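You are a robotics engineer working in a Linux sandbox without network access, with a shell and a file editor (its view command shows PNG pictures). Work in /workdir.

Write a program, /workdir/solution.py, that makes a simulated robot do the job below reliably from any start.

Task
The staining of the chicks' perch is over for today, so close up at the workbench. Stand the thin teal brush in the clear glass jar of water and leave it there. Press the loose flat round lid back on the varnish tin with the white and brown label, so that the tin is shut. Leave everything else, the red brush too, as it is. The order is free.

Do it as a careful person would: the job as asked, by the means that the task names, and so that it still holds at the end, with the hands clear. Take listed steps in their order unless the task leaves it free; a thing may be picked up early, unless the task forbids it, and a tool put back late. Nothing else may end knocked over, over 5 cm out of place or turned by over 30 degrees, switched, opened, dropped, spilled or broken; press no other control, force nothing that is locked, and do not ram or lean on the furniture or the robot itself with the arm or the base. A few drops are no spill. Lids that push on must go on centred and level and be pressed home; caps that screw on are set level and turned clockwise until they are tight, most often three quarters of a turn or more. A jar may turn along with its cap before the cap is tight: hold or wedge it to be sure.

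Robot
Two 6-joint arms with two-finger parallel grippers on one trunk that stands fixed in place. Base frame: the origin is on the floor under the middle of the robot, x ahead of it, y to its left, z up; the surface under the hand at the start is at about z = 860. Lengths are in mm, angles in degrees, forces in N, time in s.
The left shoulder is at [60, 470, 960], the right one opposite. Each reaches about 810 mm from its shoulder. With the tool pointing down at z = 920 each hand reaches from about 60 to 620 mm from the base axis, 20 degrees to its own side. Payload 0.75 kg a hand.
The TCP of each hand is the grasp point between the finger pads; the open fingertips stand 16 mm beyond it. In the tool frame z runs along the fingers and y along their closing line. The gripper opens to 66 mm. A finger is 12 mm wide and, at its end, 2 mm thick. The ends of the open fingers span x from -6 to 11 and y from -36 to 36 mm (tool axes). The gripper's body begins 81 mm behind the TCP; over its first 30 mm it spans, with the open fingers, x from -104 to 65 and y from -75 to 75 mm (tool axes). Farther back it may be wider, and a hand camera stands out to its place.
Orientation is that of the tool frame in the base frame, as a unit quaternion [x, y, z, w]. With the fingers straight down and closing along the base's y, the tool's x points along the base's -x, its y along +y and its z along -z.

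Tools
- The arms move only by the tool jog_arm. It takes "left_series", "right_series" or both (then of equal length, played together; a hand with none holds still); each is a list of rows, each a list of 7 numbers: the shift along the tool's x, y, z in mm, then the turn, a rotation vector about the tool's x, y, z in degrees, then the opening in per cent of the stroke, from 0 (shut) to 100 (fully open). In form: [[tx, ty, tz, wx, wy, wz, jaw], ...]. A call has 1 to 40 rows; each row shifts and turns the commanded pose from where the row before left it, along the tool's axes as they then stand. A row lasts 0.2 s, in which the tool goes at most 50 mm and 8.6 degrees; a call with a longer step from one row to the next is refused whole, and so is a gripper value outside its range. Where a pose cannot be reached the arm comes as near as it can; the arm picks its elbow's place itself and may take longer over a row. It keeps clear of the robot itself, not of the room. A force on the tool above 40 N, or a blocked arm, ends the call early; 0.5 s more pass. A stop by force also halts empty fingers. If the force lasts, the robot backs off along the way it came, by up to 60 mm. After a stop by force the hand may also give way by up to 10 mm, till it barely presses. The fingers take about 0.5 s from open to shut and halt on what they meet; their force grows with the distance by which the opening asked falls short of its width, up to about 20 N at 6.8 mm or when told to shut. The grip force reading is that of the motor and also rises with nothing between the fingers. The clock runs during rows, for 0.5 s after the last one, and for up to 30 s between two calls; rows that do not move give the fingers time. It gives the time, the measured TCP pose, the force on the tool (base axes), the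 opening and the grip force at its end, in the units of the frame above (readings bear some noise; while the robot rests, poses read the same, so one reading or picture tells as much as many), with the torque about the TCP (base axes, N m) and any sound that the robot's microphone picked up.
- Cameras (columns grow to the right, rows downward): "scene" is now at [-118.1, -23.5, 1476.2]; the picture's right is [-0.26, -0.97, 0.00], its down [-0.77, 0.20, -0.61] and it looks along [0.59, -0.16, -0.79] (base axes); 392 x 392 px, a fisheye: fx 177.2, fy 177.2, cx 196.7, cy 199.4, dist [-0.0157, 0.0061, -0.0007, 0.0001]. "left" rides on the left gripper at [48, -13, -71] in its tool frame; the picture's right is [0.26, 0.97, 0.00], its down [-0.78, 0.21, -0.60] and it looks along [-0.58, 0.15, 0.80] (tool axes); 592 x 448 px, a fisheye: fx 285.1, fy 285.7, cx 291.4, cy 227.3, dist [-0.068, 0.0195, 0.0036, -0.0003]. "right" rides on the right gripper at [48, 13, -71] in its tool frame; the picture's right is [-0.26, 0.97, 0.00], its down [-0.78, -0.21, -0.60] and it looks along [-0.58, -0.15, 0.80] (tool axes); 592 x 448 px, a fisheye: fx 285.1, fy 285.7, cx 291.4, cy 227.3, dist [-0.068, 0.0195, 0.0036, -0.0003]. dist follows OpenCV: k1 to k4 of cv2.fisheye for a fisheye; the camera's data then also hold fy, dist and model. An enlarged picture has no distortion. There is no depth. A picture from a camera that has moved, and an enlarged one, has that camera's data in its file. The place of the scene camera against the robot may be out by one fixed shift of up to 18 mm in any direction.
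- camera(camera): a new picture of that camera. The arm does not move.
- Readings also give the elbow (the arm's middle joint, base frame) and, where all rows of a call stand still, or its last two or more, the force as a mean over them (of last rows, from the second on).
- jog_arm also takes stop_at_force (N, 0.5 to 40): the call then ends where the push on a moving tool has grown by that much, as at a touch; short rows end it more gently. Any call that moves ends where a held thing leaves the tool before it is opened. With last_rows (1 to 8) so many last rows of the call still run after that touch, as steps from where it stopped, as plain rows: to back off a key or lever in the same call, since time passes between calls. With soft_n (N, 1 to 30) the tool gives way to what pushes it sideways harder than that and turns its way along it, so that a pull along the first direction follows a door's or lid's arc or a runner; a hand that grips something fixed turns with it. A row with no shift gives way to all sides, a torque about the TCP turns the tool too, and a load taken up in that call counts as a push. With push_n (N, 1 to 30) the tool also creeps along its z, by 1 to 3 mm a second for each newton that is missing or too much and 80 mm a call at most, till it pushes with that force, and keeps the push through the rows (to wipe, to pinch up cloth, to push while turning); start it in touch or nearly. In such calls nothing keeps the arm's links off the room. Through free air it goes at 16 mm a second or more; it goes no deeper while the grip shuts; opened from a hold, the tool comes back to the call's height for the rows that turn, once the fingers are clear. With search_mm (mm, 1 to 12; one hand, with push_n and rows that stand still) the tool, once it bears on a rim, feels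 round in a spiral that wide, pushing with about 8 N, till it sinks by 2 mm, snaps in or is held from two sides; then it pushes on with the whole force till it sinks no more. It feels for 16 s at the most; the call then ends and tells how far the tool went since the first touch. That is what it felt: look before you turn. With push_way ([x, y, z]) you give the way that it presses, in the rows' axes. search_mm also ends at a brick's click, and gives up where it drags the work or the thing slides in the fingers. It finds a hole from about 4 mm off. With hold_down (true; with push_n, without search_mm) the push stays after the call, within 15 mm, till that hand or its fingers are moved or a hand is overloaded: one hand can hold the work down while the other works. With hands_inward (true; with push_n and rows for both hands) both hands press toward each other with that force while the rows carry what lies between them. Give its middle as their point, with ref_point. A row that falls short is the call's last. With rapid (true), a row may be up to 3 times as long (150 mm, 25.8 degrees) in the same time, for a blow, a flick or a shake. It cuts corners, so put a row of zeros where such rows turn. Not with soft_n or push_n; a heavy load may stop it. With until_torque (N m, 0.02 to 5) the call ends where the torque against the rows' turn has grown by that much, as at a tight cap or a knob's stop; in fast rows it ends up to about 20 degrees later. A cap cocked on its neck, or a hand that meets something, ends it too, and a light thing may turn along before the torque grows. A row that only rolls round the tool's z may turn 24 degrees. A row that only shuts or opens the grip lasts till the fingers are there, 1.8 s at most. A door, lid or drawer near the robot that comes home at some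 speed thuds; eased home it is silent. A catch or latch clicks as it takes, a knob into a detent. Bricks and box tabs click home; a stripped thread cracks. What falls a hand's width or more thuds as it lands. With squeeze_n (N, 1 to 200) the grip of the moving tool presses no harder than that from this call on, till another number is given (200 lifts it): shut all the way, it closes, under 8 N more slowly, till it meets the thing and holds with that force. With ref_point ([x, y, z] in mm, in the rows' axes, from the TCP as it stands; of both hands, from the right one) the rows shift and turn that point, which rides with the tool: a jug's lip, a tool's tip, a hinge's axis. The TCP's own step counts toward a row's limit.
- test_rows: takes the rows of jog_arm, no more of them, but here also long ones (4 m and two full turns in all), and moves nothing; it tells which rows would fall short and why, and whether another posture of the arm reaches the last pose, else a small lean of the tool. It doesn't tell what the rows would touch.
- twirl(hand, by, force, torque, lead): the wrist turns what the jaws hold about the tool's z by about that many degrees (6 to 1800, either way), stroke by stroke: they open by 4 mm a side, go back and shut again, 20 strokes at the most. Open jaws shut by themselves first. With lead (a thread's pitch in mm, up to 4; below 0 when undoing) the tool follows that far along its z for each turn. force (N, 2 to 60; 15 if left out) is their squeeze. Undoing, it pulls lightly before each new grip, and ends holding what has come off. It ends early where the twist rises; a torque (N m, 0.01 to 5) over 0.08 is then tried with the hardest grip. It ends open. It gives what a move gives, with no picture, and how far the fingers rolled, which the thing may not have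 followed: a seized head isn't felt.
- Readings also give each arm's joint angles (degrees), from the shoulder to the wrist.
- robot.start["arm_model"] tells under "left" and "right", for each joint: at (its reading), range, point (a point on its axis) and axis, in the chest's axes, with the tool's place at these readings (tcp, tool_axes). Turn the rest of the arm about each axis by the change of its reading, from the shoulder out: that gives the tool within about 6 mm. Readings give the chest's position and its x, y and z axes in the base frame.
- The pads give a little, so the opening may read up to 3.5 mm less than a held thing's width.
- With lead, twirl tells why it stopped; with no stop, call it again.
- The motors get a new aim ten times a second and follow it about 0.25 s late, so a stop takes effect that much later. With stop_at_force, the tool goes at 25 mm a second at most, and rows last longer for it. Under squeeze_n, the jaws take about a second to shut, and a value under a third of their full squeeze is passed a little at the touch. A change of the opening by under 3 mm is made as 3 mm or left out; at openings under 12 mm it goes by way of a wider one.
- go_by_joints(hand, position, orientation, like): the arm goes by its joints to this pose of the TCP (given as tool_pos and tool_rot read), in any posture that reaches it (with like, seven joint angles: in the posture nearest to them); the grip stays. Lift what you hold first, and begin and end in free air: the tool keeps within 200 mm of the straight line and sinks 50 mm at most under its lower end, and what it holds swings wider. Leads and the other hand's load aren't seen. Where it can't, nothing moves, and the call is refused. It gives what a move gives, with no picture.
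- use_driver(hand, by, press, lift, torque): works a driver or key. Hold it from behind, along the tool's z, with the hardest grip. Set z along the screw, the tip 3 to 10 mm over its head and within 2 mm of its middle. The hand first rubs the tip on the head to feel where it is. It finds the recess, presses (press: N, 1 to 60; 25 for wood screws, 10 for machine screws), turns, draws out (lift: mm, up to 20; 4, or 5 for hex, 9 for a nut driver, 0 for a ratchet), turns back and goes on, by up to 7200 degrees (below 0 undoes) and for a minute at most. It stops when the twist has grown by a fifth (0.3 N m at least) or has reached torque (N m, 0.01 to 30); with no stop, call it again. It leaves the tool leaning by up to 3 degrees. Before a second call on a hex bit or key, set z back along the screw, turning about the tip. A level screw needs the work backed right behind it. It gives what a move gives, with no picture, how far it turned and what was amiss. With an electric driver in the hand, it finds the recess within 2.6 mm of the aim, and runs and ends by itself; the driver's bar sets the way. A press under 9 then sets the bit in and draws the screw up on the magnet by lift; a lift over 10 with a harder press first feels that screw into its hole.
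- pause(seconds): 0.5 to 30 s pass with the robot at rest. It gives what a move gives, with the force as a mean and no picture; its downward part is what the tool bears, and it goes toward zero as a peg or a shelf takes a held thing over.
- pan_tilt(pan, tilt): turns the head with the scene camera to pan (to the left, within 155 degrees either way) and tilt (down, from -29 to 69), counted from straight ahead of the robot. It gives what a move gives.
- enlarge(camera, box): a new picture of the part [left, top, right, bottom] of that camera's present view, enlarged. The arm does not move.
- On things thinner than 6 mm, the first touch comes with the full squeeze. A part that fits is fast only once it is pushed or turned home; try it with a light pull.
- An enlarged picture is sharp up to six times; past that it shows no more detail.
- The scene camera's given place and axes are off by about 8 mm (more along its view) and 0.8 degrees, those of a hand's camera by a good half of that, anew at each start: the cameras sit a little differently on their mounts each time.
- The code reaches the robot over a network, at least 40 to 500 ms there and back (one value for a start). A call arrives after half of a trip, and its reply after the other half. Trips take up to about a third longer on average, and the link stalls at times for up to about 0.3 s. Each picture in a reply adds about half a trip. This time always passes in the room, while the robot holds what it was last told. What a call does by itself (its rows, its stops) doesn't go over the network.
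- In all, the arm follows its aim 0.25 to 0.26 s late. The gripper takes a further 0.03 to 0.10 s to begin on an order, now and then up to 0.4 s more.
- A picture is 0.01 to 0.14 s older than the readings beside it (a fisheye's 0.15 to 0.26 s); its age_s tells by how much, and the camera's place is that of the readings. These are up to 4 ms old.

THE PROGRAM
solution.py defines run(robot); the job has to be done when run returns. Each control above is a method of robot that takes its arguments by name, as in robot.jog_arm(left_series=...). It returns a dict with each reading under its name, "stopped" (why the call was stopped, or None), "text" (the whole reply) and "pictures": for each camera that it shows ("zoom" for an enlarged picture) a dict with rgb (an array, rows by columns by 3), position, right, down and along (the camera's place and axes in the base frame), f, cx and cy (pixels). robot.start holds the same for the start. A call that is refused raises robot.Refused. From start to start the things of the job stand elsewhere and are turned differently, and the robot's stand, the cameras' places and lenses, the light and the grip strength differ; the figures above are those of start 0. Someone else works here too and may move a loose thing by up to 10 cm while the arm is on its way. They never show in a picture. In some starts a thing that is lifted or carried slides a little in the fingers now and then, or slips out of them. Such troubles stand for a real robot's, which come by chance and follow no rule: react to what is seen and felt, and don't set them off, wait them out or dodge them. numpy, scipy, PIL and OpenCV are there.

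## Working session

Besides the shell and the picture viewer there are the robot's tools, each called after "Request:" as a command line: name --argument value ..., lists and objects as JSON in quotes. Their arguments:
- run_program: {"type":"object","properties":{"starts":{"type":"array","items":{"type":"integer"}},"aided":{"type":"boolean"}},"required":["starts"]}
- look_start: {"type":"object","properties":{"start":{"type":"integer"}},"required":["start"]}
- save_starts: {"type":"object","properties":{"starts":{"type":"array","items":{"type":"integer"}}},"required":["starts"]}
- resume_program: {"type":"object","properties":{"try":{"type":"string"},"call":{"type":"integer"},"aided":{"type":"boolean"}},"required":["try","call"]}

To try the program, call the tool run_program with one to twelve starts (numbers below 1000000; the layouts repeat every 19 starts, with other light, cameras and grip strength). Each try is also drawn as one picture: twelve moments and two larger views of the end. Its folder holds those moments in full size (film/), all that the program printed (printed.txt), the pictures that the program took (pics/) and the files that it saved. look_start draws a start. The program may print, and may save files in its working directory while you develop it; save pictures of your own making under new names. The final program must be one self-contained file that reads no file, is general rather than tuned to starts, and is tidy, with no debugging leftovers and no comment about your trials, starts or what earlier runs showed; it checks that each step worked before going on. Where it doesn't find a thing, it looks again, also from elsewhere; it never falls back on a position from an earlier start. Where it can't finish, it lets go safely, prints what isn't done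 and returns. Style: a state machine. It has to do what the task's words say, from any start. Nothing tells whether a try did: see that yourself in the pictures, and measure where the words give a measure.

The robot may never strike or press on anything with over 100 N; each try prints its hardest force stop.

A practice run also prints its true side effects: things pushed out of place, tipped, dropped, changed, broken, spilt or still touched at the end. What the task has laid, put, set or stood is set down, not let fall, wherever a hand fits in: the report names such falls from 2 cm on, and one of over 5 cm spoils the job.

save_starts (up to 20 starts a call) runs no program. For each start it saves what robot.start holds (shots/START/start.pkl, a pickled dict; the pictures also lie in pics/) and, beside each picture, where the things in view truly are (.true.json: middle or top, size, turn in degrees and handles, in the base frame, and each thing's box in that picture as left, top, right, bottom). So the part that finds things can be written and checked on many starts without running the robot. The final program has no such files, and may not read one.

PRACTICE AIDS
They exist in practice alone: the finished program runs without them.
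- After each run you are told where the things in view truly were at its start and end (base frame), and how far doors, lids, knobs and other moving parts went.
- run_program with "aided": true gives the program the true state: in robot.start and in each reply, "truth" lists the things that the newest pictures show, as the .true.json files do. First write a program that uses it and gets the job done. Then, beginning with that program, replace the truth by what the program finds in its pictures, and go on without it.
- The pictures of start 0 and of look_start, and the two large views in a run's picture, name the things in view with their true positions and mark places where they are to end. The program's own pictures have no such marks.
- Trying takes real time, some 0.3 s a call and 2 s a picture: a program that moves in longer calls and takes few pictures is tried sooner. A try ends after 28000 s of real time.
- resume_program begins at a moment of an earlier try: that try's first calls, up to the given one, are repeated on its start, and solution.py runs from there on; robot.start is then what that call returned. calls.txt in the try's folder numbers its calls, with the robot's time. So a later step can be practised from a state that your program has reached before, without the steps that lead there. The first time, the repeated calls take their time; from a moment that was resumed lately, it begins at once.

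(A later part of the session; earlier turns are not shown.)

```bash
cd /workdir; cat src/g_job.py
```

```text
# ---------------------------------------------------------------- the state machine

class State(Enum):
    """Each state is named after the method that carries it out and returns the next one."""
    SURVEY = 'survey'
    SLIDE_LID_OUT = 'slide_lid_out'
    PINCH_LID = 'pinch_lid'
    LAY_LID = 'lay_lid'
    CENTRE_LID = 'centre_lid'
    PRESS_LID = 'press_lid'
    TAKE_BRUSH = 'take_brush'
    STAND_BRUSH = 'stand_brush'
    RECOVER = 'recover'
    DONE = 'done'


MOST_TRIES, MOST_SETBACKS = 9, 14
TOUCHING_FORCE, SLIDING_FORCE, SEATING_FORCE, PRESSING_FORCES = 3.0, 4.0, 8.0, (15.0, 21.0)
SAG = 9.0                                   # the hanging brush is this much lower than the readings tell
CENTRED, SEAT_PLAY = 1.5, 4.5               # from the middle of the lid to that of the rim: aimed for, and at most


class Job:
    def __init__(self, robot):
        self.rig = Rig(robot)
        self.arms = [Arm(self.rig, 'left'), Arm(self.rig, 'right')]
        self.bench = Bench(self.rig, self.arms)
        self.tries = Counter()
        self.taken = None                   # the arm that holds a thing, and the poses that would put it back
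        self.bearing_down = None            # the arm whose finger is on the lid on the tin, and its poses
        self.lid_fast = self.tin_shut = self.brush_standing = False

    def run(self):
        state = State.SURVEY
        while state is not State.DONE:
            self.tries[state] += 1
            try:
                if self.spent(state) and state not in (State.SURVEY, State.RECOVER):
                    raise Setback('tried too often')
                state = getattr(self, state.value)()
            except Setback as setback:
                print(f'{state.value}: {setback}')
                state = State.RECOVER
        if not self.tin_shut:
            print('Not done: the lid is not pressed home on the varnish tin.')
        if not self.brush_standing:
            print('Not done: the teal brush does not stand in the jar.')
        if self.tin_shut and self.brush_standing:
            print('Done: the tin is shut and the teal brush stands in the jar.')

    @property
    def snapped(self):
        return 'snap' in self.rig.heard

    def spent(self, *states):
        return any(self.tries[state] > MOST_TRIES for state in states)

    def survey(self):
        """With the hands out of the way, see how things stand and what is to be done next."""
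        bench = self.bench
        for arm in self.arms:
            arm.park()
        bench.gauge_camera()
        tin, jar, lid = (bench.locate(name) for name in ('tin', 'jar', 'lid'))
        self.tin_shut = tin and lid and self.lid_fast and self.lid_on_tin(SEAT_PLAY)
        self.brush_standing = jar and brush_in_jar(bench.view(bench['jar'] + 50 * UP, MEDIUM), bench['jar'])
        lid_steps = (State.SLIDE_LID_OUT, State.PINCH_LID, State.LAY_LID, State.CENTRE_LID, State.PRESS_LID)
        if tin and lid and not self.tin_shut and not self.spent(*lid_steps):
            return State.CENTRE_LID if self.lid_on_tin(TIN_RADIUS) else State.SLIDE_LID_OUT
        if jar and not self.brush_standing and not self.spent(State.TAKE_BRUSH, State.STAND_BRUSH):
            return State.TAKE_BRUSH if bench.locate('brush') else State.DONE
        return State.DONE

    def lid_on_tin(self, within):
        lid = self.bench['lid']
        return lid[2] > TIN_TOP - 30 and np.linalg.norm(flat(lid - self.bench['tin'])) < within

    def begin(self, plan):
        """Clear the other arm away and take the open hand to the plan's first pose."""
        for arm in self.arms:
            if arm is not plan.arm:
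                arm.park()
        plan.arm.open(STROKE)
        plan.arm.travel(plan.poses[0])
        plan.arm.jog()
        return plan

    def tie(self, arm, offset):
        """Note how far a thing lies for this hand's camera from where the scene camera saw it."""
        if np.linalg.norm(offset) > 70:
            raise Setback('the hand sees the thing in another place')
        for other in self.arms:
            if other is arm or not other.offset.any():
                other.offset = flat(offset)

    # ------------------------------------------------------------ the lid

    def see_lid(self, surface, view=None):
        """Where the scene camera sees the lid, which lies on a surface of this height."""
        view = view or self.bench.view(self.bench['lid'])
        dab = find_dab(view, surface, 50)
        if dab is None:
            raise Setback('the lid is not where it should be')
        self.bench.things['lid'] = view.levelled(dab.position, surface + DAB_HEIGHT)
        return self.bench['lid']

    def fix_lid(self, arm):
        """The lid's pose as the hand's camera sees it; the hand moves aside if glare hides the dab."""
        lid = self.bench['lid']
        for aside in (0, -35, 70):
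            if aside:
                arm.jog(35 * UP + aside * flat(arm.pose.axes[:, 0]))
            dab = find_dab(arm.look(), lid[2], 35)
            if dab is not None:
                self.tie(arm, dab.position - lid)
                return dab
        raise Setback('the hand does not see the lid')

    def refix_lid(self, arm, lid):
        """The lid's place after a closer look, unless a finger is in the way."""
        dab = find_dab(arm.look(), lid[2], 20, least_likeness=0.93)
        if dab is not None and distance(dab.position, lid) > 20:
            raise Setback('the lid has been moved')
        return lid if dab is None else dab.position

    def poise_over_lid(self, plan, opening):
        """Bring the fingers just over the lid as planned; False if things have been moved meanwhile."""
        arm, (position, axes) = plan.arm, plan.poses[1]
        from_lid = position - arm.offset - self.bench['lid']
        self.begin(plan)
        if self.bench.moved('lid', 'tin', 'jar'):
            return False
        lid, level = self.fix_lid(arm)
        arm.opening = opening
        arm.reach(Pose(lid + level @ from_lid + 16 * UP, level @ axes), within=4)
        arm.reach(Pose(self.refix_lid(arm, lid) + level @ from_lid + 8 * UP, level @ axes), rounds=3)
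        return True

    def touch_lid(self, arm, surface):
        """Set the poised fingers on the lid, and tell where they then are from its middle."""
        planned = self.bench['lid']
        if distance(self.see_lid(surface), planned) > 8:
            raise Setback('the lid has been moved')
        arm.press(TOUCHING_FORCE, rest=8)
        return arm.pose.position - self.see_lid(surface)

    def edge_place(self):
        """The nearest place at the bench's edge to which the lid can be slid without meeting anything."""
        bench, lid = self.bench, self.see_lid(BENCH)
        edge = find_edge(bench.view(lid - 60 * AHEAD, WIDE), lid)
        if edge is None:
            raise Setback("the bench's edge is not to be seen")
        walls = flat(bench.walls('jar', 'tin'))
        for aside in sorted(range(-150, 151, 15), key=abs):
            place = np.array([edge + LID_FROM_EDGE, lid[1] + aside, lid[2]])
            gaps = [np.linalg.norm(walls - flat(point), axis=1).min() for point in np.linspace(lid, place, 12)]
            if min(gaps) > min(gaps[0] - 1, LID_RADIUS + 10) and gaps[-1] > LID_RADIUS + 20:
                return place
        raise Setback("the lid's way to the edge is blocked")

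    def slide_lid_out(self):
        """Slide the lid until its near side overhangs the bench."""
        goal = self.edge_place()
        if distance(goal, self.bench['lid']) < 7:
            return State.PINCH_LID
        arm, _ = plan = plan_slide_out(self.bench, goal)
        if not self.poise_over_lid(plan, 0.0):
            return State.SLIDE_LID_OUT
        finger, lid = self.touch_lid(arm, BENCH), self.bench['lid']
        for _ in range(14):
            way = (goal - lid) * [1, 0.5, 0]
            if np.linalg.norm(way) < 3 or distance(arm.pose.position - lid, finger) > 16:
                break
            arm.press(SLIDING_FORCE, limited(0.8 * way, 35))
            lid = self.see_lid(BENCH)
        arm.jog(60 * UP, step=10)
        return State.PINCH_LID if abs(self.see_lid(BENCH)[0] - goal[0]) < 7 else State.SLIDE_LID_OUT

    def pinch_lid(self):
        """Take the overhanging edge of the lid between the fingers and lift it."""
        arm, poses = self.begin(plan_pinch(self.bench))
        axes = poses[0].axes
        if self.bench.moved('lid'):
            return State.SURVEY
        lid = self.fix_lid(arm).position
        arm.opening = LID_OPENING
        arm.reach(pinch_poses(lid, axes)[1], within=3)
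        _, before, around, lifted = pinch_poses(self.refix_lid(arm, lid), axes)
        arm.reach(around, step=6)
        for arm.opening, rise in ((26.0, 11), (0.0, 8)):
            arm.jog(rise * UP, rest=3)
        self.taken = Plan(arm, [lifted, Pose(around.position + 12 * UP, axes), before])
        arm.load = [0, 0, LID_RADIUS] + LID_RADIUS * spokes(np.arange(0.0, 360.0, 45.0))[:, [0, 2, 1]]
        arm.check_hold()
        arm.reach(lifted, step=8, within=15)
        return State.LAY_LID

    def lay_lid(self):
        """Carry the lid to the tin and lay it on the rim, a little short of the middle."""
        bench, arm = self.bench, self.taken.arm
        _, poses = plan_laying(bench, arm)
        axes, planned = poses[0].axes, bench['tin']
        arm.travel(Pose(poses[0].position + 70 * UP, axes))
        if bench.moved('tin', 'jar'):
            return State.LAY_LID
        arm.reach(poses[0], within=10)
        for height in (12, 0, 0, 0, 0):
            view = bench.view(at_height(bench['tin'], TIN_TOP - 20), CLOSE + 3)
            held = arm.pose.position + arm.pose.axes @ middle_of(arm.load) - arm.offset
            tin, dab = find_tin(view), find_dab(view, held[2], 35)
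            bench.things['tin'] = bench['tin'] if tin is None else tin
            if dab is None or distance(dab.position, held) > 70:
                raise Setback('the lid is not seen in the hand')
            if distance(bench['tin'], planned) > 20:
                return State.LAY_LID
            miss = laying_place(bench['tin'], axes) - dab.position
            if np.linalg.norm(miss) < 3:
                break
            arm.reach(Pose(arm.pose.position + miss + height * UP, axes), step=5)
        arm.open(22.0)
        arm.jog(poses[2].position - poses[1].position, step=8)
        self.see_lid(TIN_TOP, bench.view(at_height(bench['tin'], TIN_TOP)))
        return State.CENTRE_LID

    def lid_to_tin(self):
        """The way from the middle of the lid that lies on the tin to the middle of the rim."""
        view = self.bench.view(self.bench['tin'] + 15 * UP)
        tin = find_tin(view)
        if tin is not None:
            self.bench.things['tin'] = tin
        return flat(self.bench['tin'] - self.see_lid(TIN_TOP, view))

    def centre_lid(self):
        """Slide the lid to the middle of the rim, where it may already snap under the finger."""
        bench = self.bench
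        self.lid_to_tin()
        self.lid_fast, self.rig.heard = False, ''
        arm, _ = self.bearing_down = plan_centring(bench)
        if not self.poise_over_lid(self.bearing_down, STROKE):
            return State.SURVEY
        finger, way, tin = self.touch_lid(arm, TIN_TOP), self.lid_to_tin(), bench['tin']
        for _ in range(14):
            astray = distance(bench['tin'], tin) > 3 or distance(arm.pose.position - bench['lid'], finger) > 11
            if self.snapped or astray or self.lid_on_tin(CENTRED):
                break
            arm.press(SEATING_FORCE if self.lid_on_tin(SEAT_PLAY) else TOUCHING_FORCE, limited(0.7 * way, 10))
            way = self.lid_to_tin()
        if self.lid_on_tin(SEAT_PLAY):
            return State.PRESS_LID
        arm.lift_off()
        return State.CENTRE_LID

    def press_lid(self):
        """Press the centred lid home; if no snap is heard, press harder and then try whether it is fast."""
        arm = self.bearing_down.arm
        for force in PRESSING_FORCES:
            arm.press(force, rest=6)
            if self.snapped:
                break
        self.lid_fast = self.snapped or self.lid_resists(arm)
        arm.lift_off()
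        return State.SURVEY

    def lid_resists(self, arm):
        """Whether the lid keeps its place on the tin when the finger drags it lightly."""
        way, lid, finger = self.lid_to_tin(), self.bench['lid'], arm.pose.position
        for _ in range(12):
            arm.press(SLIDING_FORCE, 2 * unit(flat(arm.pose.axes[:, 2])))
            slip = distance(self.lid_to_tin(), way)
            if distance(self.bench['lid'], lid) > 2 or distance(arm.pose.position, finger) > 7:
                return slip < 1.2
        return False

    # ------------------------------------------------------------ the brush

    def take_brush(self):
        """Grip the brush near the end of its handle and lift it."""
        bench = self.bench
        arm, (_, (position, axes), _) = self.begin(plan_grasp(bench))
        from_end = position - arm.offset - bench['brush'][0]
        if bench.moved('brush', 'jar', 'tin'):
            return State.TAKE_BRUSH
        brush = find_brush(arm.look())
        if brush is None or distance(brush, bench['brush']) > 70:
            raise Setback('the hand does not see the brush')
        self.tie(arm, middle_of(brush) - middle_of(bench['brush']))
        way = unit(brush[1] - brush[0])
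        arm.opening = BRUSH_OPENING
        arm.reach(Pose(brush[0] + from_end + 22 * UP, axes), within=4)
        shifts = [end - brush[0] for handle in find_handles(arm.look()) for end in handle]
        shift = min(shifts, key=np.linalg.norm, default=np.inf)
        if np.linalg.norm(shift) > 30:
            raise Setback('the brush has been moved')
        brush += shift - (shift @ way) * way
        grip = Pose(brush[0] + from_end, axes)
        arm.reach(Pose(grip.position + 2 * UP, axes), step=6, within=3, rounds=2)
        arm.press(TOUCHING_FORCE, rest=8)
        arm.jog(4 * UP)
        arm.opening = 0.0
        arm.jog(rest=4)
        lifted = Pose(grip.position + 50 * UP, axes)
        self.taken = Plan(arm, [lifted, Pose(grip.position + 3 * UP, axes), lifted])
        arm.load = (brush - arm.pose.position) @ axes * [1, 0, 1]
        arm.check_hold()
        arm.reach(lifted, step=8, within=15)
        return State.STAND_BRUSH

    def stand_brush(self):
        """Turn the bristles down, lower them to the jar's floor and let the handle lean on the rim."""
        bench, arm = self.bench, self.taken.arm
        _, (over, down, back) = plan_standing(bench, arm)
        aim = over.position + over.axes @ arm.load[1] - arm.offset - bench['jar']
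        arm.travel(over)
        arm.reach(over, within=6)
        if bench.moved('jar', 'tin'):
            return State.STAND_BRUSH
        for _ in range(5):
            view = bench.view(at_height(bench['jar'], JAR_TOP + 40), MEDIUM)
            end, tip = arm.pose.position - arm.offset - SAG * UP + arm.load @ arm.pose.axes.T
            way = unit(tip - end)
            brush, jar = find_held_brush(view, end + HANDLE_LENGTH * way, way), find_jar(view)
            if brush is None:
                raise Setback('the brush is not seen in the hand')
            if (jar is None or distance(jar, bench['jar']) > 5) and bench.moved('jar'):
                return State.STAND_BRUSH
            if way @ brush[1] < np.cos(np.radians(6)):
                seen = brush[0] - np.outer([BRUSH_LENGTH, 0], brush[1])
                arm.load = (seen + arm.offset + SAG * UP - arm.pose.position) @ arm.pose.axes
                return State.STAND_BRUSH
            miss = bench['jar'] + aim - brush[0]
            if np.linalg.norm(flat(miss)) < 4:
                break
            arm.reach(Pose(arm.pose.position + miss, over.axes))
        else:
            raise Setback('the brush does not come over the jar')
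        arm.reach(Pose(arm.pose.position + miss + down.position - over.position, over.axes), 8, 6, rounds=2)
        arm.open(BRUSH_OPENING)
        arm.jog(back.position - down.position, step=8)
        return State.SURVEY

    # ------------------------------------------------------------ after a setback

    def recover(self):
        """Put back whatever is still held, and take the hands away."""
        for arm in self.arms:
            try:
                self.let_go(arm)
                arm.park()
            except Setback as setback:
                print(f'recover: {setback}')
        if self.tries[State.RECOVER] >= MOST_SETBACKS:
            return State.DONE
        return State.RECOVER if any(arm.holding for arm in self.arms) else State.SURVEY

    def let_go(self, arm):
        if arm.holding and arm.load is not None:
            over, down, away = self.taken.poses
            arm.travel(over)
            arm.reach(down, step=6, within=4)
            arm.open(BRUSH_OPENING)
            arm.reach(away, step=8, within=10)
        arm.open(BRUSH_OPENING if arm.holding else arm.opening)
        if arm.lowest(arm.joints) < TRAVEL_HEIGHT:
            arm.jog(-40 * arm.pose.axes[:, 2], step=8)


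def run(robot):
    Job(robot).run()
```

```bash
cd /workdir; cat src/a_head.py src/d_arm.py
```

```text
"""Close up at the workbench: shut the varnish tin and stand the teal brush in the water jar.

The lid is wider than the grip, so it is slid over the bench's edge, pinched there,
laid on the tin, slid to the middle of the rim and pressed until it snaps.
The brush is taken by its handle, turned bristles down and lowered into the jar.
Lengths are in mm and angles in degrees, in the robot's base frame.
"""
from collections import Counter, namedtuple
from enum import Enum
from itertools import islice, product, takewhile

import cv2
import numpy as np
from scipy.ndimage import median_filter
from scipy.optimize import least_squares
from scipy.spatial.transform import Rotation

BENCH = 860.0
UP = np.array([0.0, 0.0, 1.0])
AHEAD = np.array([1.0, 0.0, 0.0])

LID_RADIUS, LID_HEIGHT = 49.5, 3.5
DAB_RADIUS, DAB_HEIGHT = 16.1, 2.0          # the varnish dab in the middle of the lid
TIN_RADIUS, TIN_HEIGHT, OPENING_RADIUS = 53.2, 117.0, 46.5
LABEL_TOP, LABEL_BOTTOM = 5.8, 110.1        # below the tin's rim
JAR_RADIUS, JAR_HEIGHT, JAR_FLOOR, MOUTH_RADIUS = 41.0, 110.0, 5.5, 34.0
WATER_RADIUS, WATER_HEIGHT = 38.4, 62.2
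BRUSH_LENGTH, HANDLE_LENGTH, BRUSH_RADIUS = 199.0, 134.0, 5.0
TIN_TOP, JAR_TOP = BENCH + TIN_HEIGHT, BENCH + JAR_HEIGHT
FINGERTIP = np.array([3.5, 0.0, 16.0])      # the middle of the fingers' ends, in the tool frame


# ---------------------------------------------------------------- geometry

Pose = namedtuple('Pose', 'position axes')


def turn(axis, degrees):
    """Rotation matrix about the x, y or z axis."""
    c, s = np.cos(np.radians(degrees)), np.sin(np.radians(degrees))
    return np.array({'x': [[1, 0, 0], [0, c, -s], [0, s, c]],
                     'y': [[c, 0, s], [0, 1, 0], [-s, 0, c]],
                     'z': [[c, -s, 0], [s, c, 0], [0, 0, 1]]}[axis], float)


def turn_by(vector):
    return Rotation.from_rotvec(vector, degrees=True).as_matrix()


def turn_vector(matrix):
    return Rotation.from_matrix(matrix).as_rotvec(degrees=True)


def unit(v):
    return v / (np.linalg.norm(v, axis=-1, keepdims=True) + 1e-12)


def flat(v):
    return np.asarray(v, float) * [1, 1, 0]


def at_height(point, z):
    return np.array([point[0], point[1], z], float)


def heading(v):
    return float(np.degrees(np.arctan2(v[1], v[0])))


def spokes(degrees):
    """Level unit vectors with these headings."""
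    a = np.radians(degrees)
    return np.stack([np.cos(a), np.sin(a), np.zeros_like(a)], -1)


def distance(a, b):
    return float(np.linalg.norm(np.asarray(a) - b, axis=-1).max())


def limited(v, length):
    return v * min(1.0, length / (np.linalg.norm(v) + 1e-9))


# ---------------------------------------------------------------- the arms

JOINT_RANGE = np.array([[-170, -100, 6, -170, 18, -171], [170, 66, 172, 170, 121, 171]])
ELBOW = np.array([59.55, 0.0, 300.0])       # from the shoulder, with all joints at zero
FOREARM, HAND, WRIST_REACH, STROKE = 300.0, 200.0, 595.0, 66.0
TRAVEL_HEIGHT = TIN_TOP + 35
HAND_BOX = [140, 0, 440, 300]               # the part of a hand camera's picture around and beyond the fingertips


class Setback(Exception):
    """A step has not worked."""


class Refusal(Setback):
    """The robot has not taken a call."""


def tool_axes(bearing, dip, roll=0.0):
    """Axes of a tool that points toward this heading and this far below the level."""
    return turn('z', bearing) @ turn('y', dip + 90) @ turn('z', roll)


def hand_boxes(opening):
    """Boxes in the tool frame that hold the hand, each as its two opposite corners."""
    body = [[[-35, -35, -260], [35, 35, -110]],         # wrist
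            [[-114, -28, -155], [0, 28, -102]],         # block on the back of the hand
            [[-26, -75, -116], [26, 75, -80]],          # rail of the fingers
            [[20, -30, -104], [66, 30, -66]]]           # camera
    finger = np.array([[[-29, 0, -80], [29, 28, -35]],
                       [[-19, 0, -35], [20, 20, -5]],
                       [[-6, 0, -5], [11, 6, 16]]]) + [0, opening / 2, 0]
    return np.concatenate([body, finger, np.sort(finger * [1, -1, 1], axis=1)])


def clearance(pose, opening, points):
    """Least distance from the hand to the points."""
    local = ((points - pose.position) @ pose.axes)[:, None]
    boxes = hand_boxes(opening)
    return np.linalg.norm(local - np.clip(local, boxes[:, 0], boxes[:, 1]), axis=-1).min(initial=1000.0)


def cylinder(middle, radius, height):
    """Points on the wall and the top of an upright cylinder."""
    ring = spokes(np.arange(0.0, 360.0, 10.0))
    wall = [radius * ring + z * UP for z in np.linspace(-height / 2, height / 2, 8)]
    return middle + np.concatenate([*wall, radius / 2 * ring + height / 2 * UP])


class Rig:
    """The link to the robot, with its latest readings and the sounds it has heard."""

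    def __init__(self, robot):
        self.robot = robot
        self.readings = dict(robot.start)
        self.heard = ''
        self.gains = {camera: colour_gains(View(picture)) for camera, picture in robot.start['pictures'].items()}

    def call(self, tool, **arguments):
        try:
            reply = getattr(self.robot, tool)(**arguments)
        except self.robot.Refused as refusal:
            raise Refusal(f'{tool} was refused: {refusal}') from refusal
        self.readings.update(reply)
        self.heard += ' '.join(line for line in reply['text'].splitlines() if line.startswith('heard'))
        if reply.get('stopped'):
            raise Setback(f'{tool} was stopped: {reply["stopped"]}')
        return reply

    def enlarge(self, camera, box):
        reply = self.call('enlarge', camera=camera, box=[int(edge) for edge in box])
        return View(reply['pictures']['zoom'], self.gains.get(camera, 1.0))


class Arm:
    """One arm with its gripper and camera."""

    def __init__(self, rig, name):
        self.rig, self.name = rig, name
        self.side = 1 if name == 'left' else -1
        self.shoulder = np.array([60.0, 470.0 * self.side, 960.0])
        self.opening = STROKE
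        self.mount_error = None
        self.offset = np.zeros(3)           # where the readings put a place, less where the scene camera does
        self.load = None                    # points of the held thing, in the tool frame

    @property
    def pose(self):
        readings = self.rig.readings
        return Pose(np.array(readings[f'{self.name}_tool_pos'], float),
                    Rotation.from_quat(readings[f'{self.name}_tool_rot']).as_matrix())

    @property
    def joints(self):
        return np.delete(self.rig.readings[f'{self.name}_joint angles'], 2)

    @property
    def width(self):
        return self.rig.readings[f'{self.name}_width']

    @property
    def holding(self):
        return self.opening == 0 and self.width > 0.8

    def pose_at(self, joints):
        upper = turn('z', -self.side * joints[0]) @ turn('y', joints[1])
        fore = upper @ turn('y', joints[2])
        axes = fore @ turn('z', -self.side * joints[3]) @ turn('y', joints[4]) @ turn('z', -self.side * joints[5])
        return Pose(self.shoulder + upper @ ELBOW + FOREARM * fore[:, 2] + HAND * axes[:, 2], axes)

    def joints_at(self, pose):
        """Joint angles for a pose, with the wrist always bent the same way; None if it is out of easy reach."""
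        wrist = pose.position - HAND * pose.axes[:, 2] - self.shoulder
        span, upper = np.linalg.norm(wrist), np.linalg.norm(ELBOW)
        if span > WRIST_REACH or np.linalg.norm(flat(wrist)) < 130:
            return None
        rise, shoulder, elbow, crank = np.degrees(np.arccos([
            wrist[2] / span, (upper ** 2 + span ** 2 - FOREARM ** 2) / (2 * upper * span),
            (span ** 2 - upper ** 2 - FOREARM ** 2) / (2 * upper * FOREARM), ELBOW[2] / upper]))
        hand = (turn('z', heading(wrist)) @ turn('y', rise - shoulder + elbow)).T @ pose.axes
        joints = np.array([-self.side * heading(wrist), rise - shoulder - crank, elbow + crank,
                           -self.side * heading(hand[:, 2]), np.degrees(np.arccos(np.clip(hand[2, 2], -1, 1))),
                           -self.side * heading(hand[2] * [-1, 1, 0])])
        return joints if np.all(JOINT_RANGE[0] < joints) and np.all(joints < JOINT_RANGE[1]) else None

    def can_follow(self, poses):
        """Whether the arm reaches these poses, one after the other, without a wide swing of a joint."""
        path = list(takewhile(lambda joints: joints is not None, map(self.joints_at, poses)))
        return len(path) == len(poses) and np.abs(np.diff(path, axis=0)).max() < 60

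    def lowest(self, joints):
        """Height of the lowest point of the hand and its load."""
        points = [corner for box in hand_boxes(self.opening) for corner in product(*box.T)]
        points += [] if self.load is None else list(self.load)
        pose = self.pose_at(joints)
        return pose.position[2] + (np.array(points) @ pose.axes[2]).min()

    def raised(self, joints):
        """This posture, lifted straight up or else at the shoulder, until the hand is above the things."""
        while self.lowest(joints) < TRAVEL_HEIGHT and joints[1] > JOINT_RANGE[0, 1]:
            position, axes = self.pose_at(joints)
            higher = self.joints_at(Pose(position + 6 * UP, axes))
            straight = higher is not None and np.abs(higher - joints).max() < 10
            joints = higher if straight else joints - [0, 1, 0, 0, 0, 0]
        return joints

    def route(self, start, end):
        """Postures from one raised posture to another between which the hand stays high."""
        widest = np.abs(end - start)[:5].max()
        high = min(self.lowest(joints) for joints in np.linspace(start, end, 12)) > TRAVEL_HEIGHT - 10
        if np.abs(end - start).max() < 10 or (widest < 70 and high):
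            return [end]
        middle = self.raised((start + end) / 2)
        return self.route(start, middle) + self.route(middle, end)

    def travel(self, pose):
        """Go over the things on the bench to a pose."""
        goal = self.joints_at(pose)
        if goal is None:
            raise Setback(f'the {self.name} arm cannot reach there')
        start = self.raised(self.joints)
        for joints in [start, *self.route(start, self.raised(goal)), goal]:
            if np.abs(joints - self.joints).max() > 2:
                self.swing(joints)

    def swing(self, joints):
        """Go to a nearby posture by the joints, or else in a straight line."""
        pose = self.pose_at(joints)
        try:
            self.rig.call('go_by_joints', hand=self.name, position=pose.position.tolist(),
                          orientation=Rotation.from_matrix(pose.axes).as_quat().tolist(),
                          like=np.insert(joints, 2, 0.0).tolist())
        except Refusal:
            self.reach(pose, within=15, rounds=2)
        self.check_hold()

    def lift_off(self):
        """Take the fingers off a thing by the shoulder alone, so that no sideways strain drags it along."""
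        self.swing(self.joints - [0, 5, 0, 0, 0, 0])

    def park(self):
        self.travel(Pose(self.shoulder + [240, 0, 200], tool_axes(0, 90)))
        self.open(STROKE)
        if self.mount_error is None:
            self.jog()
            self.look()

    def jog(self, shift=(0.0, 0.0, 0.0), spin=(0.0, 0.0, 0.0), step=20.0, rest=2, **options):
        """Shift the aim along the base's axes and turn it about the tool's, by up to step mm a row."""
        count = int(np.clip(np.ceil(max(np.linalg.norm(shift) / step, np.linalg.norm(spin) / 5)), 1, 40 - rest))
        shift, spin, axes = np.divide(shift, count), np.divide(spin, count), self.pose.axes
        rows = [[*(shift @ axes @ turn_by(k * spin)), *spin] for k in range(count)] + [[0.0] * 6] * rest
        series = [[*map(float, row), 100 * self.opening / STROKE] for row in rows]
        self.rig.call('jog_arm', **{f'{self.name}_series': series}, **options)
        self.check_hold()

    def reach(self, goal, step=15.0, within=2.0, rounds=4):
        """Go straight to a pose, and make up for what the soft joints leave of the way."""
        for _ in range(rounds):
            position, axes = self.pose
            self.jog(goal.position - position, turn_vector(axes.T @ goal.axes), step)
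            if distance(self.pose.position, goal.position) < within:
                return

    def press(self, force, shift=(0.0, 0.0, 0.0), rest=3):
        """Bear down with this force while shifting sideways."""
        self.jog(shift, step=4.0, rest=rest, push_n=force, push_way=(-UP @ self.pose.axes).tolist())

    def open(self, opening):
        self.load = None
        if opening != self.opening:
            self.opening = opening
            self.jog(rest=3)

    def check_hold(self):
        if self.load is not None and not self.holding:
            raise Setback(f'the {self.name} hand is empty')

    def look(self):
        """A view from the hand's camera, put right by what it shows of the open fingertips."""
        view = self.rig.enlarge(self.name, HAND_BOX)
        position, axes = self.pose
        if self.mount_error is None and self.width > 30:
            self.mount_error = find_mount_error(view, position, axes, self.width)
        if self.mount_error is not None:
            view.position += axes @ self.mount_error
        return view
```

```bash
cd /workdir; cat src/f_plan.py
```

```text
# ---------------------------------------------------------------- choosing how to hold the hand

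Plan = namedtuple('Plan', 'arm poses')

GRIPS_FROM_END = (38.0, 48.0, 58.0)         # where the brush's handle may be taken
BRUSH_OPENING, LID_OPENING = 26.0, 40.0
BRUSH_LEAN = 8.0                            # away from the hand, so that it comes to rest on the far rim
TIP_OVER_JAR = JAR_TOP + 35
FINGER_SPOT = 28.0                          # from the lid's middle to the finger that slides it on the bench
SEATING_SPOT = 16.0                         # the same on the tin, where only a push near the middle seats it
LID_FROM_EDGE = 19.0                        # from the bench's edge to the middle of the lid that is to be pinched
SLIDING_DIP, PINCH_DIP, LAYING_DIP, SEATING_DIP = 87.0, 30.0, 4.0, 62.0
PINCH_FLOOR = BENCH + 7                     # any lower, the pinching hand would meet the robot's own body
LAYING_OFFSET = 27.0                        # the lid is laid this far short, so that the lower finger clears the tin


def best_plan(options, walls, openings, purpose):
    """The cheapest of (cost, arm, poses) that its arm can follow; a lack of room beside the walls costs too."""
    best, least = None, np.inf
    for cost, arm, poses in sorted(options, key=lambda option: option[0]):
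        if cost >= least:
            break
        plan = Plan(arm, [Pose(position + arm.offset, axes) for position, axes in poses])
        if arm.can_follow(plan.poses):
            room = min(clearance(pose, opening, walls) for pose, opening in zip(poses, openings))
            cost += 4 * max(0.0, 15 - room)
            if room > 3 and cost < least:
                best, least = plan, cost
    if best is None:
        raise Setback(f'there is no room or reach to {purpose}')
    return best


def touching(point, axes, opening=0.0):
    """The pose in which the end of the upper finger, or of both when shut, just touches a level surface there."""
    position = point - axes @ (FINGERTIP + [0, np.sign(axes[2, 1]) * opening / 2, 0])
    return Pose(position + 6 * abs(axes[2, 0]) * UP, axes)


def plan_grasp(bench):
    """Poses to look at the brush, to grip it with the bristles toward the tool's x, and to lift it."""
    brush, options = bench['brush'], []
    for from_end, tilt, cant, skew in product(GRIPS_FROM_END, range(-30, 31, 10), (0, -8, 8), (0, -10, 10)):
        axes = tool_axes(heading(brush[0] - brush[1]) + skew, 90 + tilt) @ turn('x', cant)
        grip = touching(at_height(brush[0] + from_end * unit(brush[1] - brush[0]), BENCH), axes)
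        poses = [Pose(grip.position + axes @ [70, 0, -95], axes), grip, Pose(grip.position + 50 * UP, axes)]
        cost = 0.7 * from_end + tilt ** 2 / 10 + 3 * abs(cant) + 2 * abs(skew)
        options += [(cost + 0.2 * distance(arm.shoulder, bench['jar']), arm, poses) for arm in bench.arms]
    return best_plan(options, bench.walls('jar', 'tin'), (STROKE + 20, BRUSH_OPENING), 'take the brush')


def plan_standing(bench, arm):
    """Poses with the held brush's tip over the jar and on its floor, and for drawing back."""
    jar, (end, tip), options = bench['jar'], arm.load, []
    way = unit(tip - end)
    for swing, lean, short in product(range(-135, 136, 15), (BRUSH_LEAN, 0.0, -BRUSH_LEAN), (0.0, 8.0, 16.0)):
        bearing = bench.bearing(jar) + swing
        axes = tool_axes(bearing, lean + np.degrees(np.arcsin(way[2])), -heading(way))
        aim = jar - short * spokes(bearing)
        poses = [Pose(at_height(aim, z) - axes @ tip, axes) for z in (TIP_OVER_JAR, BENCH + JAR_FLOOR)]
        poses.append(Pose(poses[1].position - 45 * spokes(bearing) + 25 * UP, axes))
        handle = poses[0].position + axes @ (end + (HANDLE_LENGTH - 40) * way)
        hidden = max(bench.hidden(point, 25, poses[0], 10) for point in (handle, jar))
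        cost = 0.3 * abs(swing + 80 * arm.side) + 3 * (BRUSH_LEAN - lean + short) + 4 * hidden
        options.append((cost, arm, poses))
    return best_plan(options, bench.walls('jar', 'tin'), [BRUSH_OPENING] * 3, 'stand the brush in the jar')


def sliding(bench, goal, spot, axes, opening):
    """How much of the lid's dab a slide hides, and its poses: to look at the lid, to touch it, to have slid it."""
    lid = bench['lid']
    start, end = (touching(place + spot + (LID_HEIGHT - DAB_HEIGHT) * UP, axes, opening) for place in (lid, goal))
    hidden = bench.hidden(lid, DAB_RADIUS, start, opening) + bench.hidden(goal, DAB_RADIUS, end, opening)
    return hidden, [Pose(lid + axes @ [35, 0, -90], axes), start, end]


def plan_slide_out(bench, goal):
    """The shut fingers bear where the bench still carries the lid, and upright, so that their pads drag it."""
    options = []
    for side, swing in product((-80, -60, -30, 30, 60, 80), range(-180, 180, 15)):
        axes = tool_axes(bench.bearing(goal) + swing, SLIDING_DIP)
        hidden, poses = sliding(bench, goal, FINGER_SPOT * spokes(side), axes, 0.0)
        for arm in bench.arms:
            stretch = np.linalg.norm(flat(poses[2].position - arm.shoulder))
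            options.append((0.1 * abs(swing) + 3 * hidden + 0.1 * stretch, arm, poses))
    return best_plan(options, bench.walls('jar', 'tin'), (STROKE + 20, 0, 0), 'slide the lid to the edge')


def plan_centring(bench):
    """The open hand leans, so that the upper finger's pad drags the lid and the lower one is beside the tin.

    The pad bears over the tin, and if it can behind the lid's middle, lest the leading edge catch on the rim.
    """
    lid, options = bench['lid'], []
    goal = at_height(bench['tin'], lid[2])
    for arm, swing, skew, roll in product(bench.arms, range(40, 111, 10), range(-60, 61, 15), (-90, 90)):
        bearing = bench.bearing(goal) - swing * arm.side
        spot = -SEATING_SPOT * spokes(bearing + skew)
        if distance(lid + spot, goal) < OPENING_RADIUS:
            hidden, poses = sliding(bench, goal, spot, tool_axes(bearing, SEATING_DIP, roll), STROKE)
            cost = 2 * spot @ limited(goal - lid, 1) + 2 * hidden + 0.2 * abs(skew) + 0.1 * roll * arm.side
            cost += 0.3 * abs(bearing - heading(goal - arm.shoulder)) + 0.1 * distance(goal, arm.shoulder)
            options.append((cost, arm, poses))
    return best_plan(options, bench.walls('jar'), [STROKE] * 3, 'slide the lid on the tin')


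def pinch_poses(lid, axes):
    """Poses to look at the overhanging lid, before it, around its edge, and with it lifted."""
    inward = unit(flat(axes[:, 2]))
    return [Pose(at_height(lid - back * inward, max(lid[2] + rise, PINCH_FLOOR)), axes)
            for back, rise in ((95, 55), (80, 12), (47, 5), (47, 80))]


def plan_pinch(bench):
    lid, options = at_height(bench['lid'], BENCH + DAB_HEIGHT), []
    for arm, bearing in product(bench.arms, (0, -15, 15)):
        poses = pinch_poses(lid, tool_axes(bearing, PINCH_DIP, -90 * arm.side))
        far = [distance(arm.shoulder - arm.offset, place) for place in (bench['tin'], lid)]
        options.append((2 * abs(bearing) + np.dot(far, [0.5, 0.07]), arm, poses))
    return best_plan(options, bench.walls('jar', 'tin'), [LID_OPENING] * 4, 'pinch the lid')


def laying_place(tin, axes):
    """Where the middle of the held lid is to be when the fingers open."""
    return at_height(tin, TIN_TOP + DAB_HEIGHT + 3) - LAYING_OFFSET * unit(flat(axes[:, 2]))


def plan_laying(bench, arm):
    """Poses with the held lid over the tin and on it, and for drawing back; the hand stays beside the view."""
    tin, options = bench['tin'], []
    for bearing in range(-90, 91, 10):
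        axes = tool_axes(bearing, LAYING_DIP, -90 * arm.side)
        place = laying_place(tin, axes)
        down = place - axes @ middle_of(arm.load)
        poses = [Pose(position, axes) for position in (down + 40 * UP, down, down - 50 * spokes(bearing))]
        options.append((abs(bearing - bench.bearing(tin) + 40 * arm.side), arm, poses))
    return best_plan(options, bench.walls('jar'), [LID_OPENING] * 3, 'lay the lid on the tin')
```

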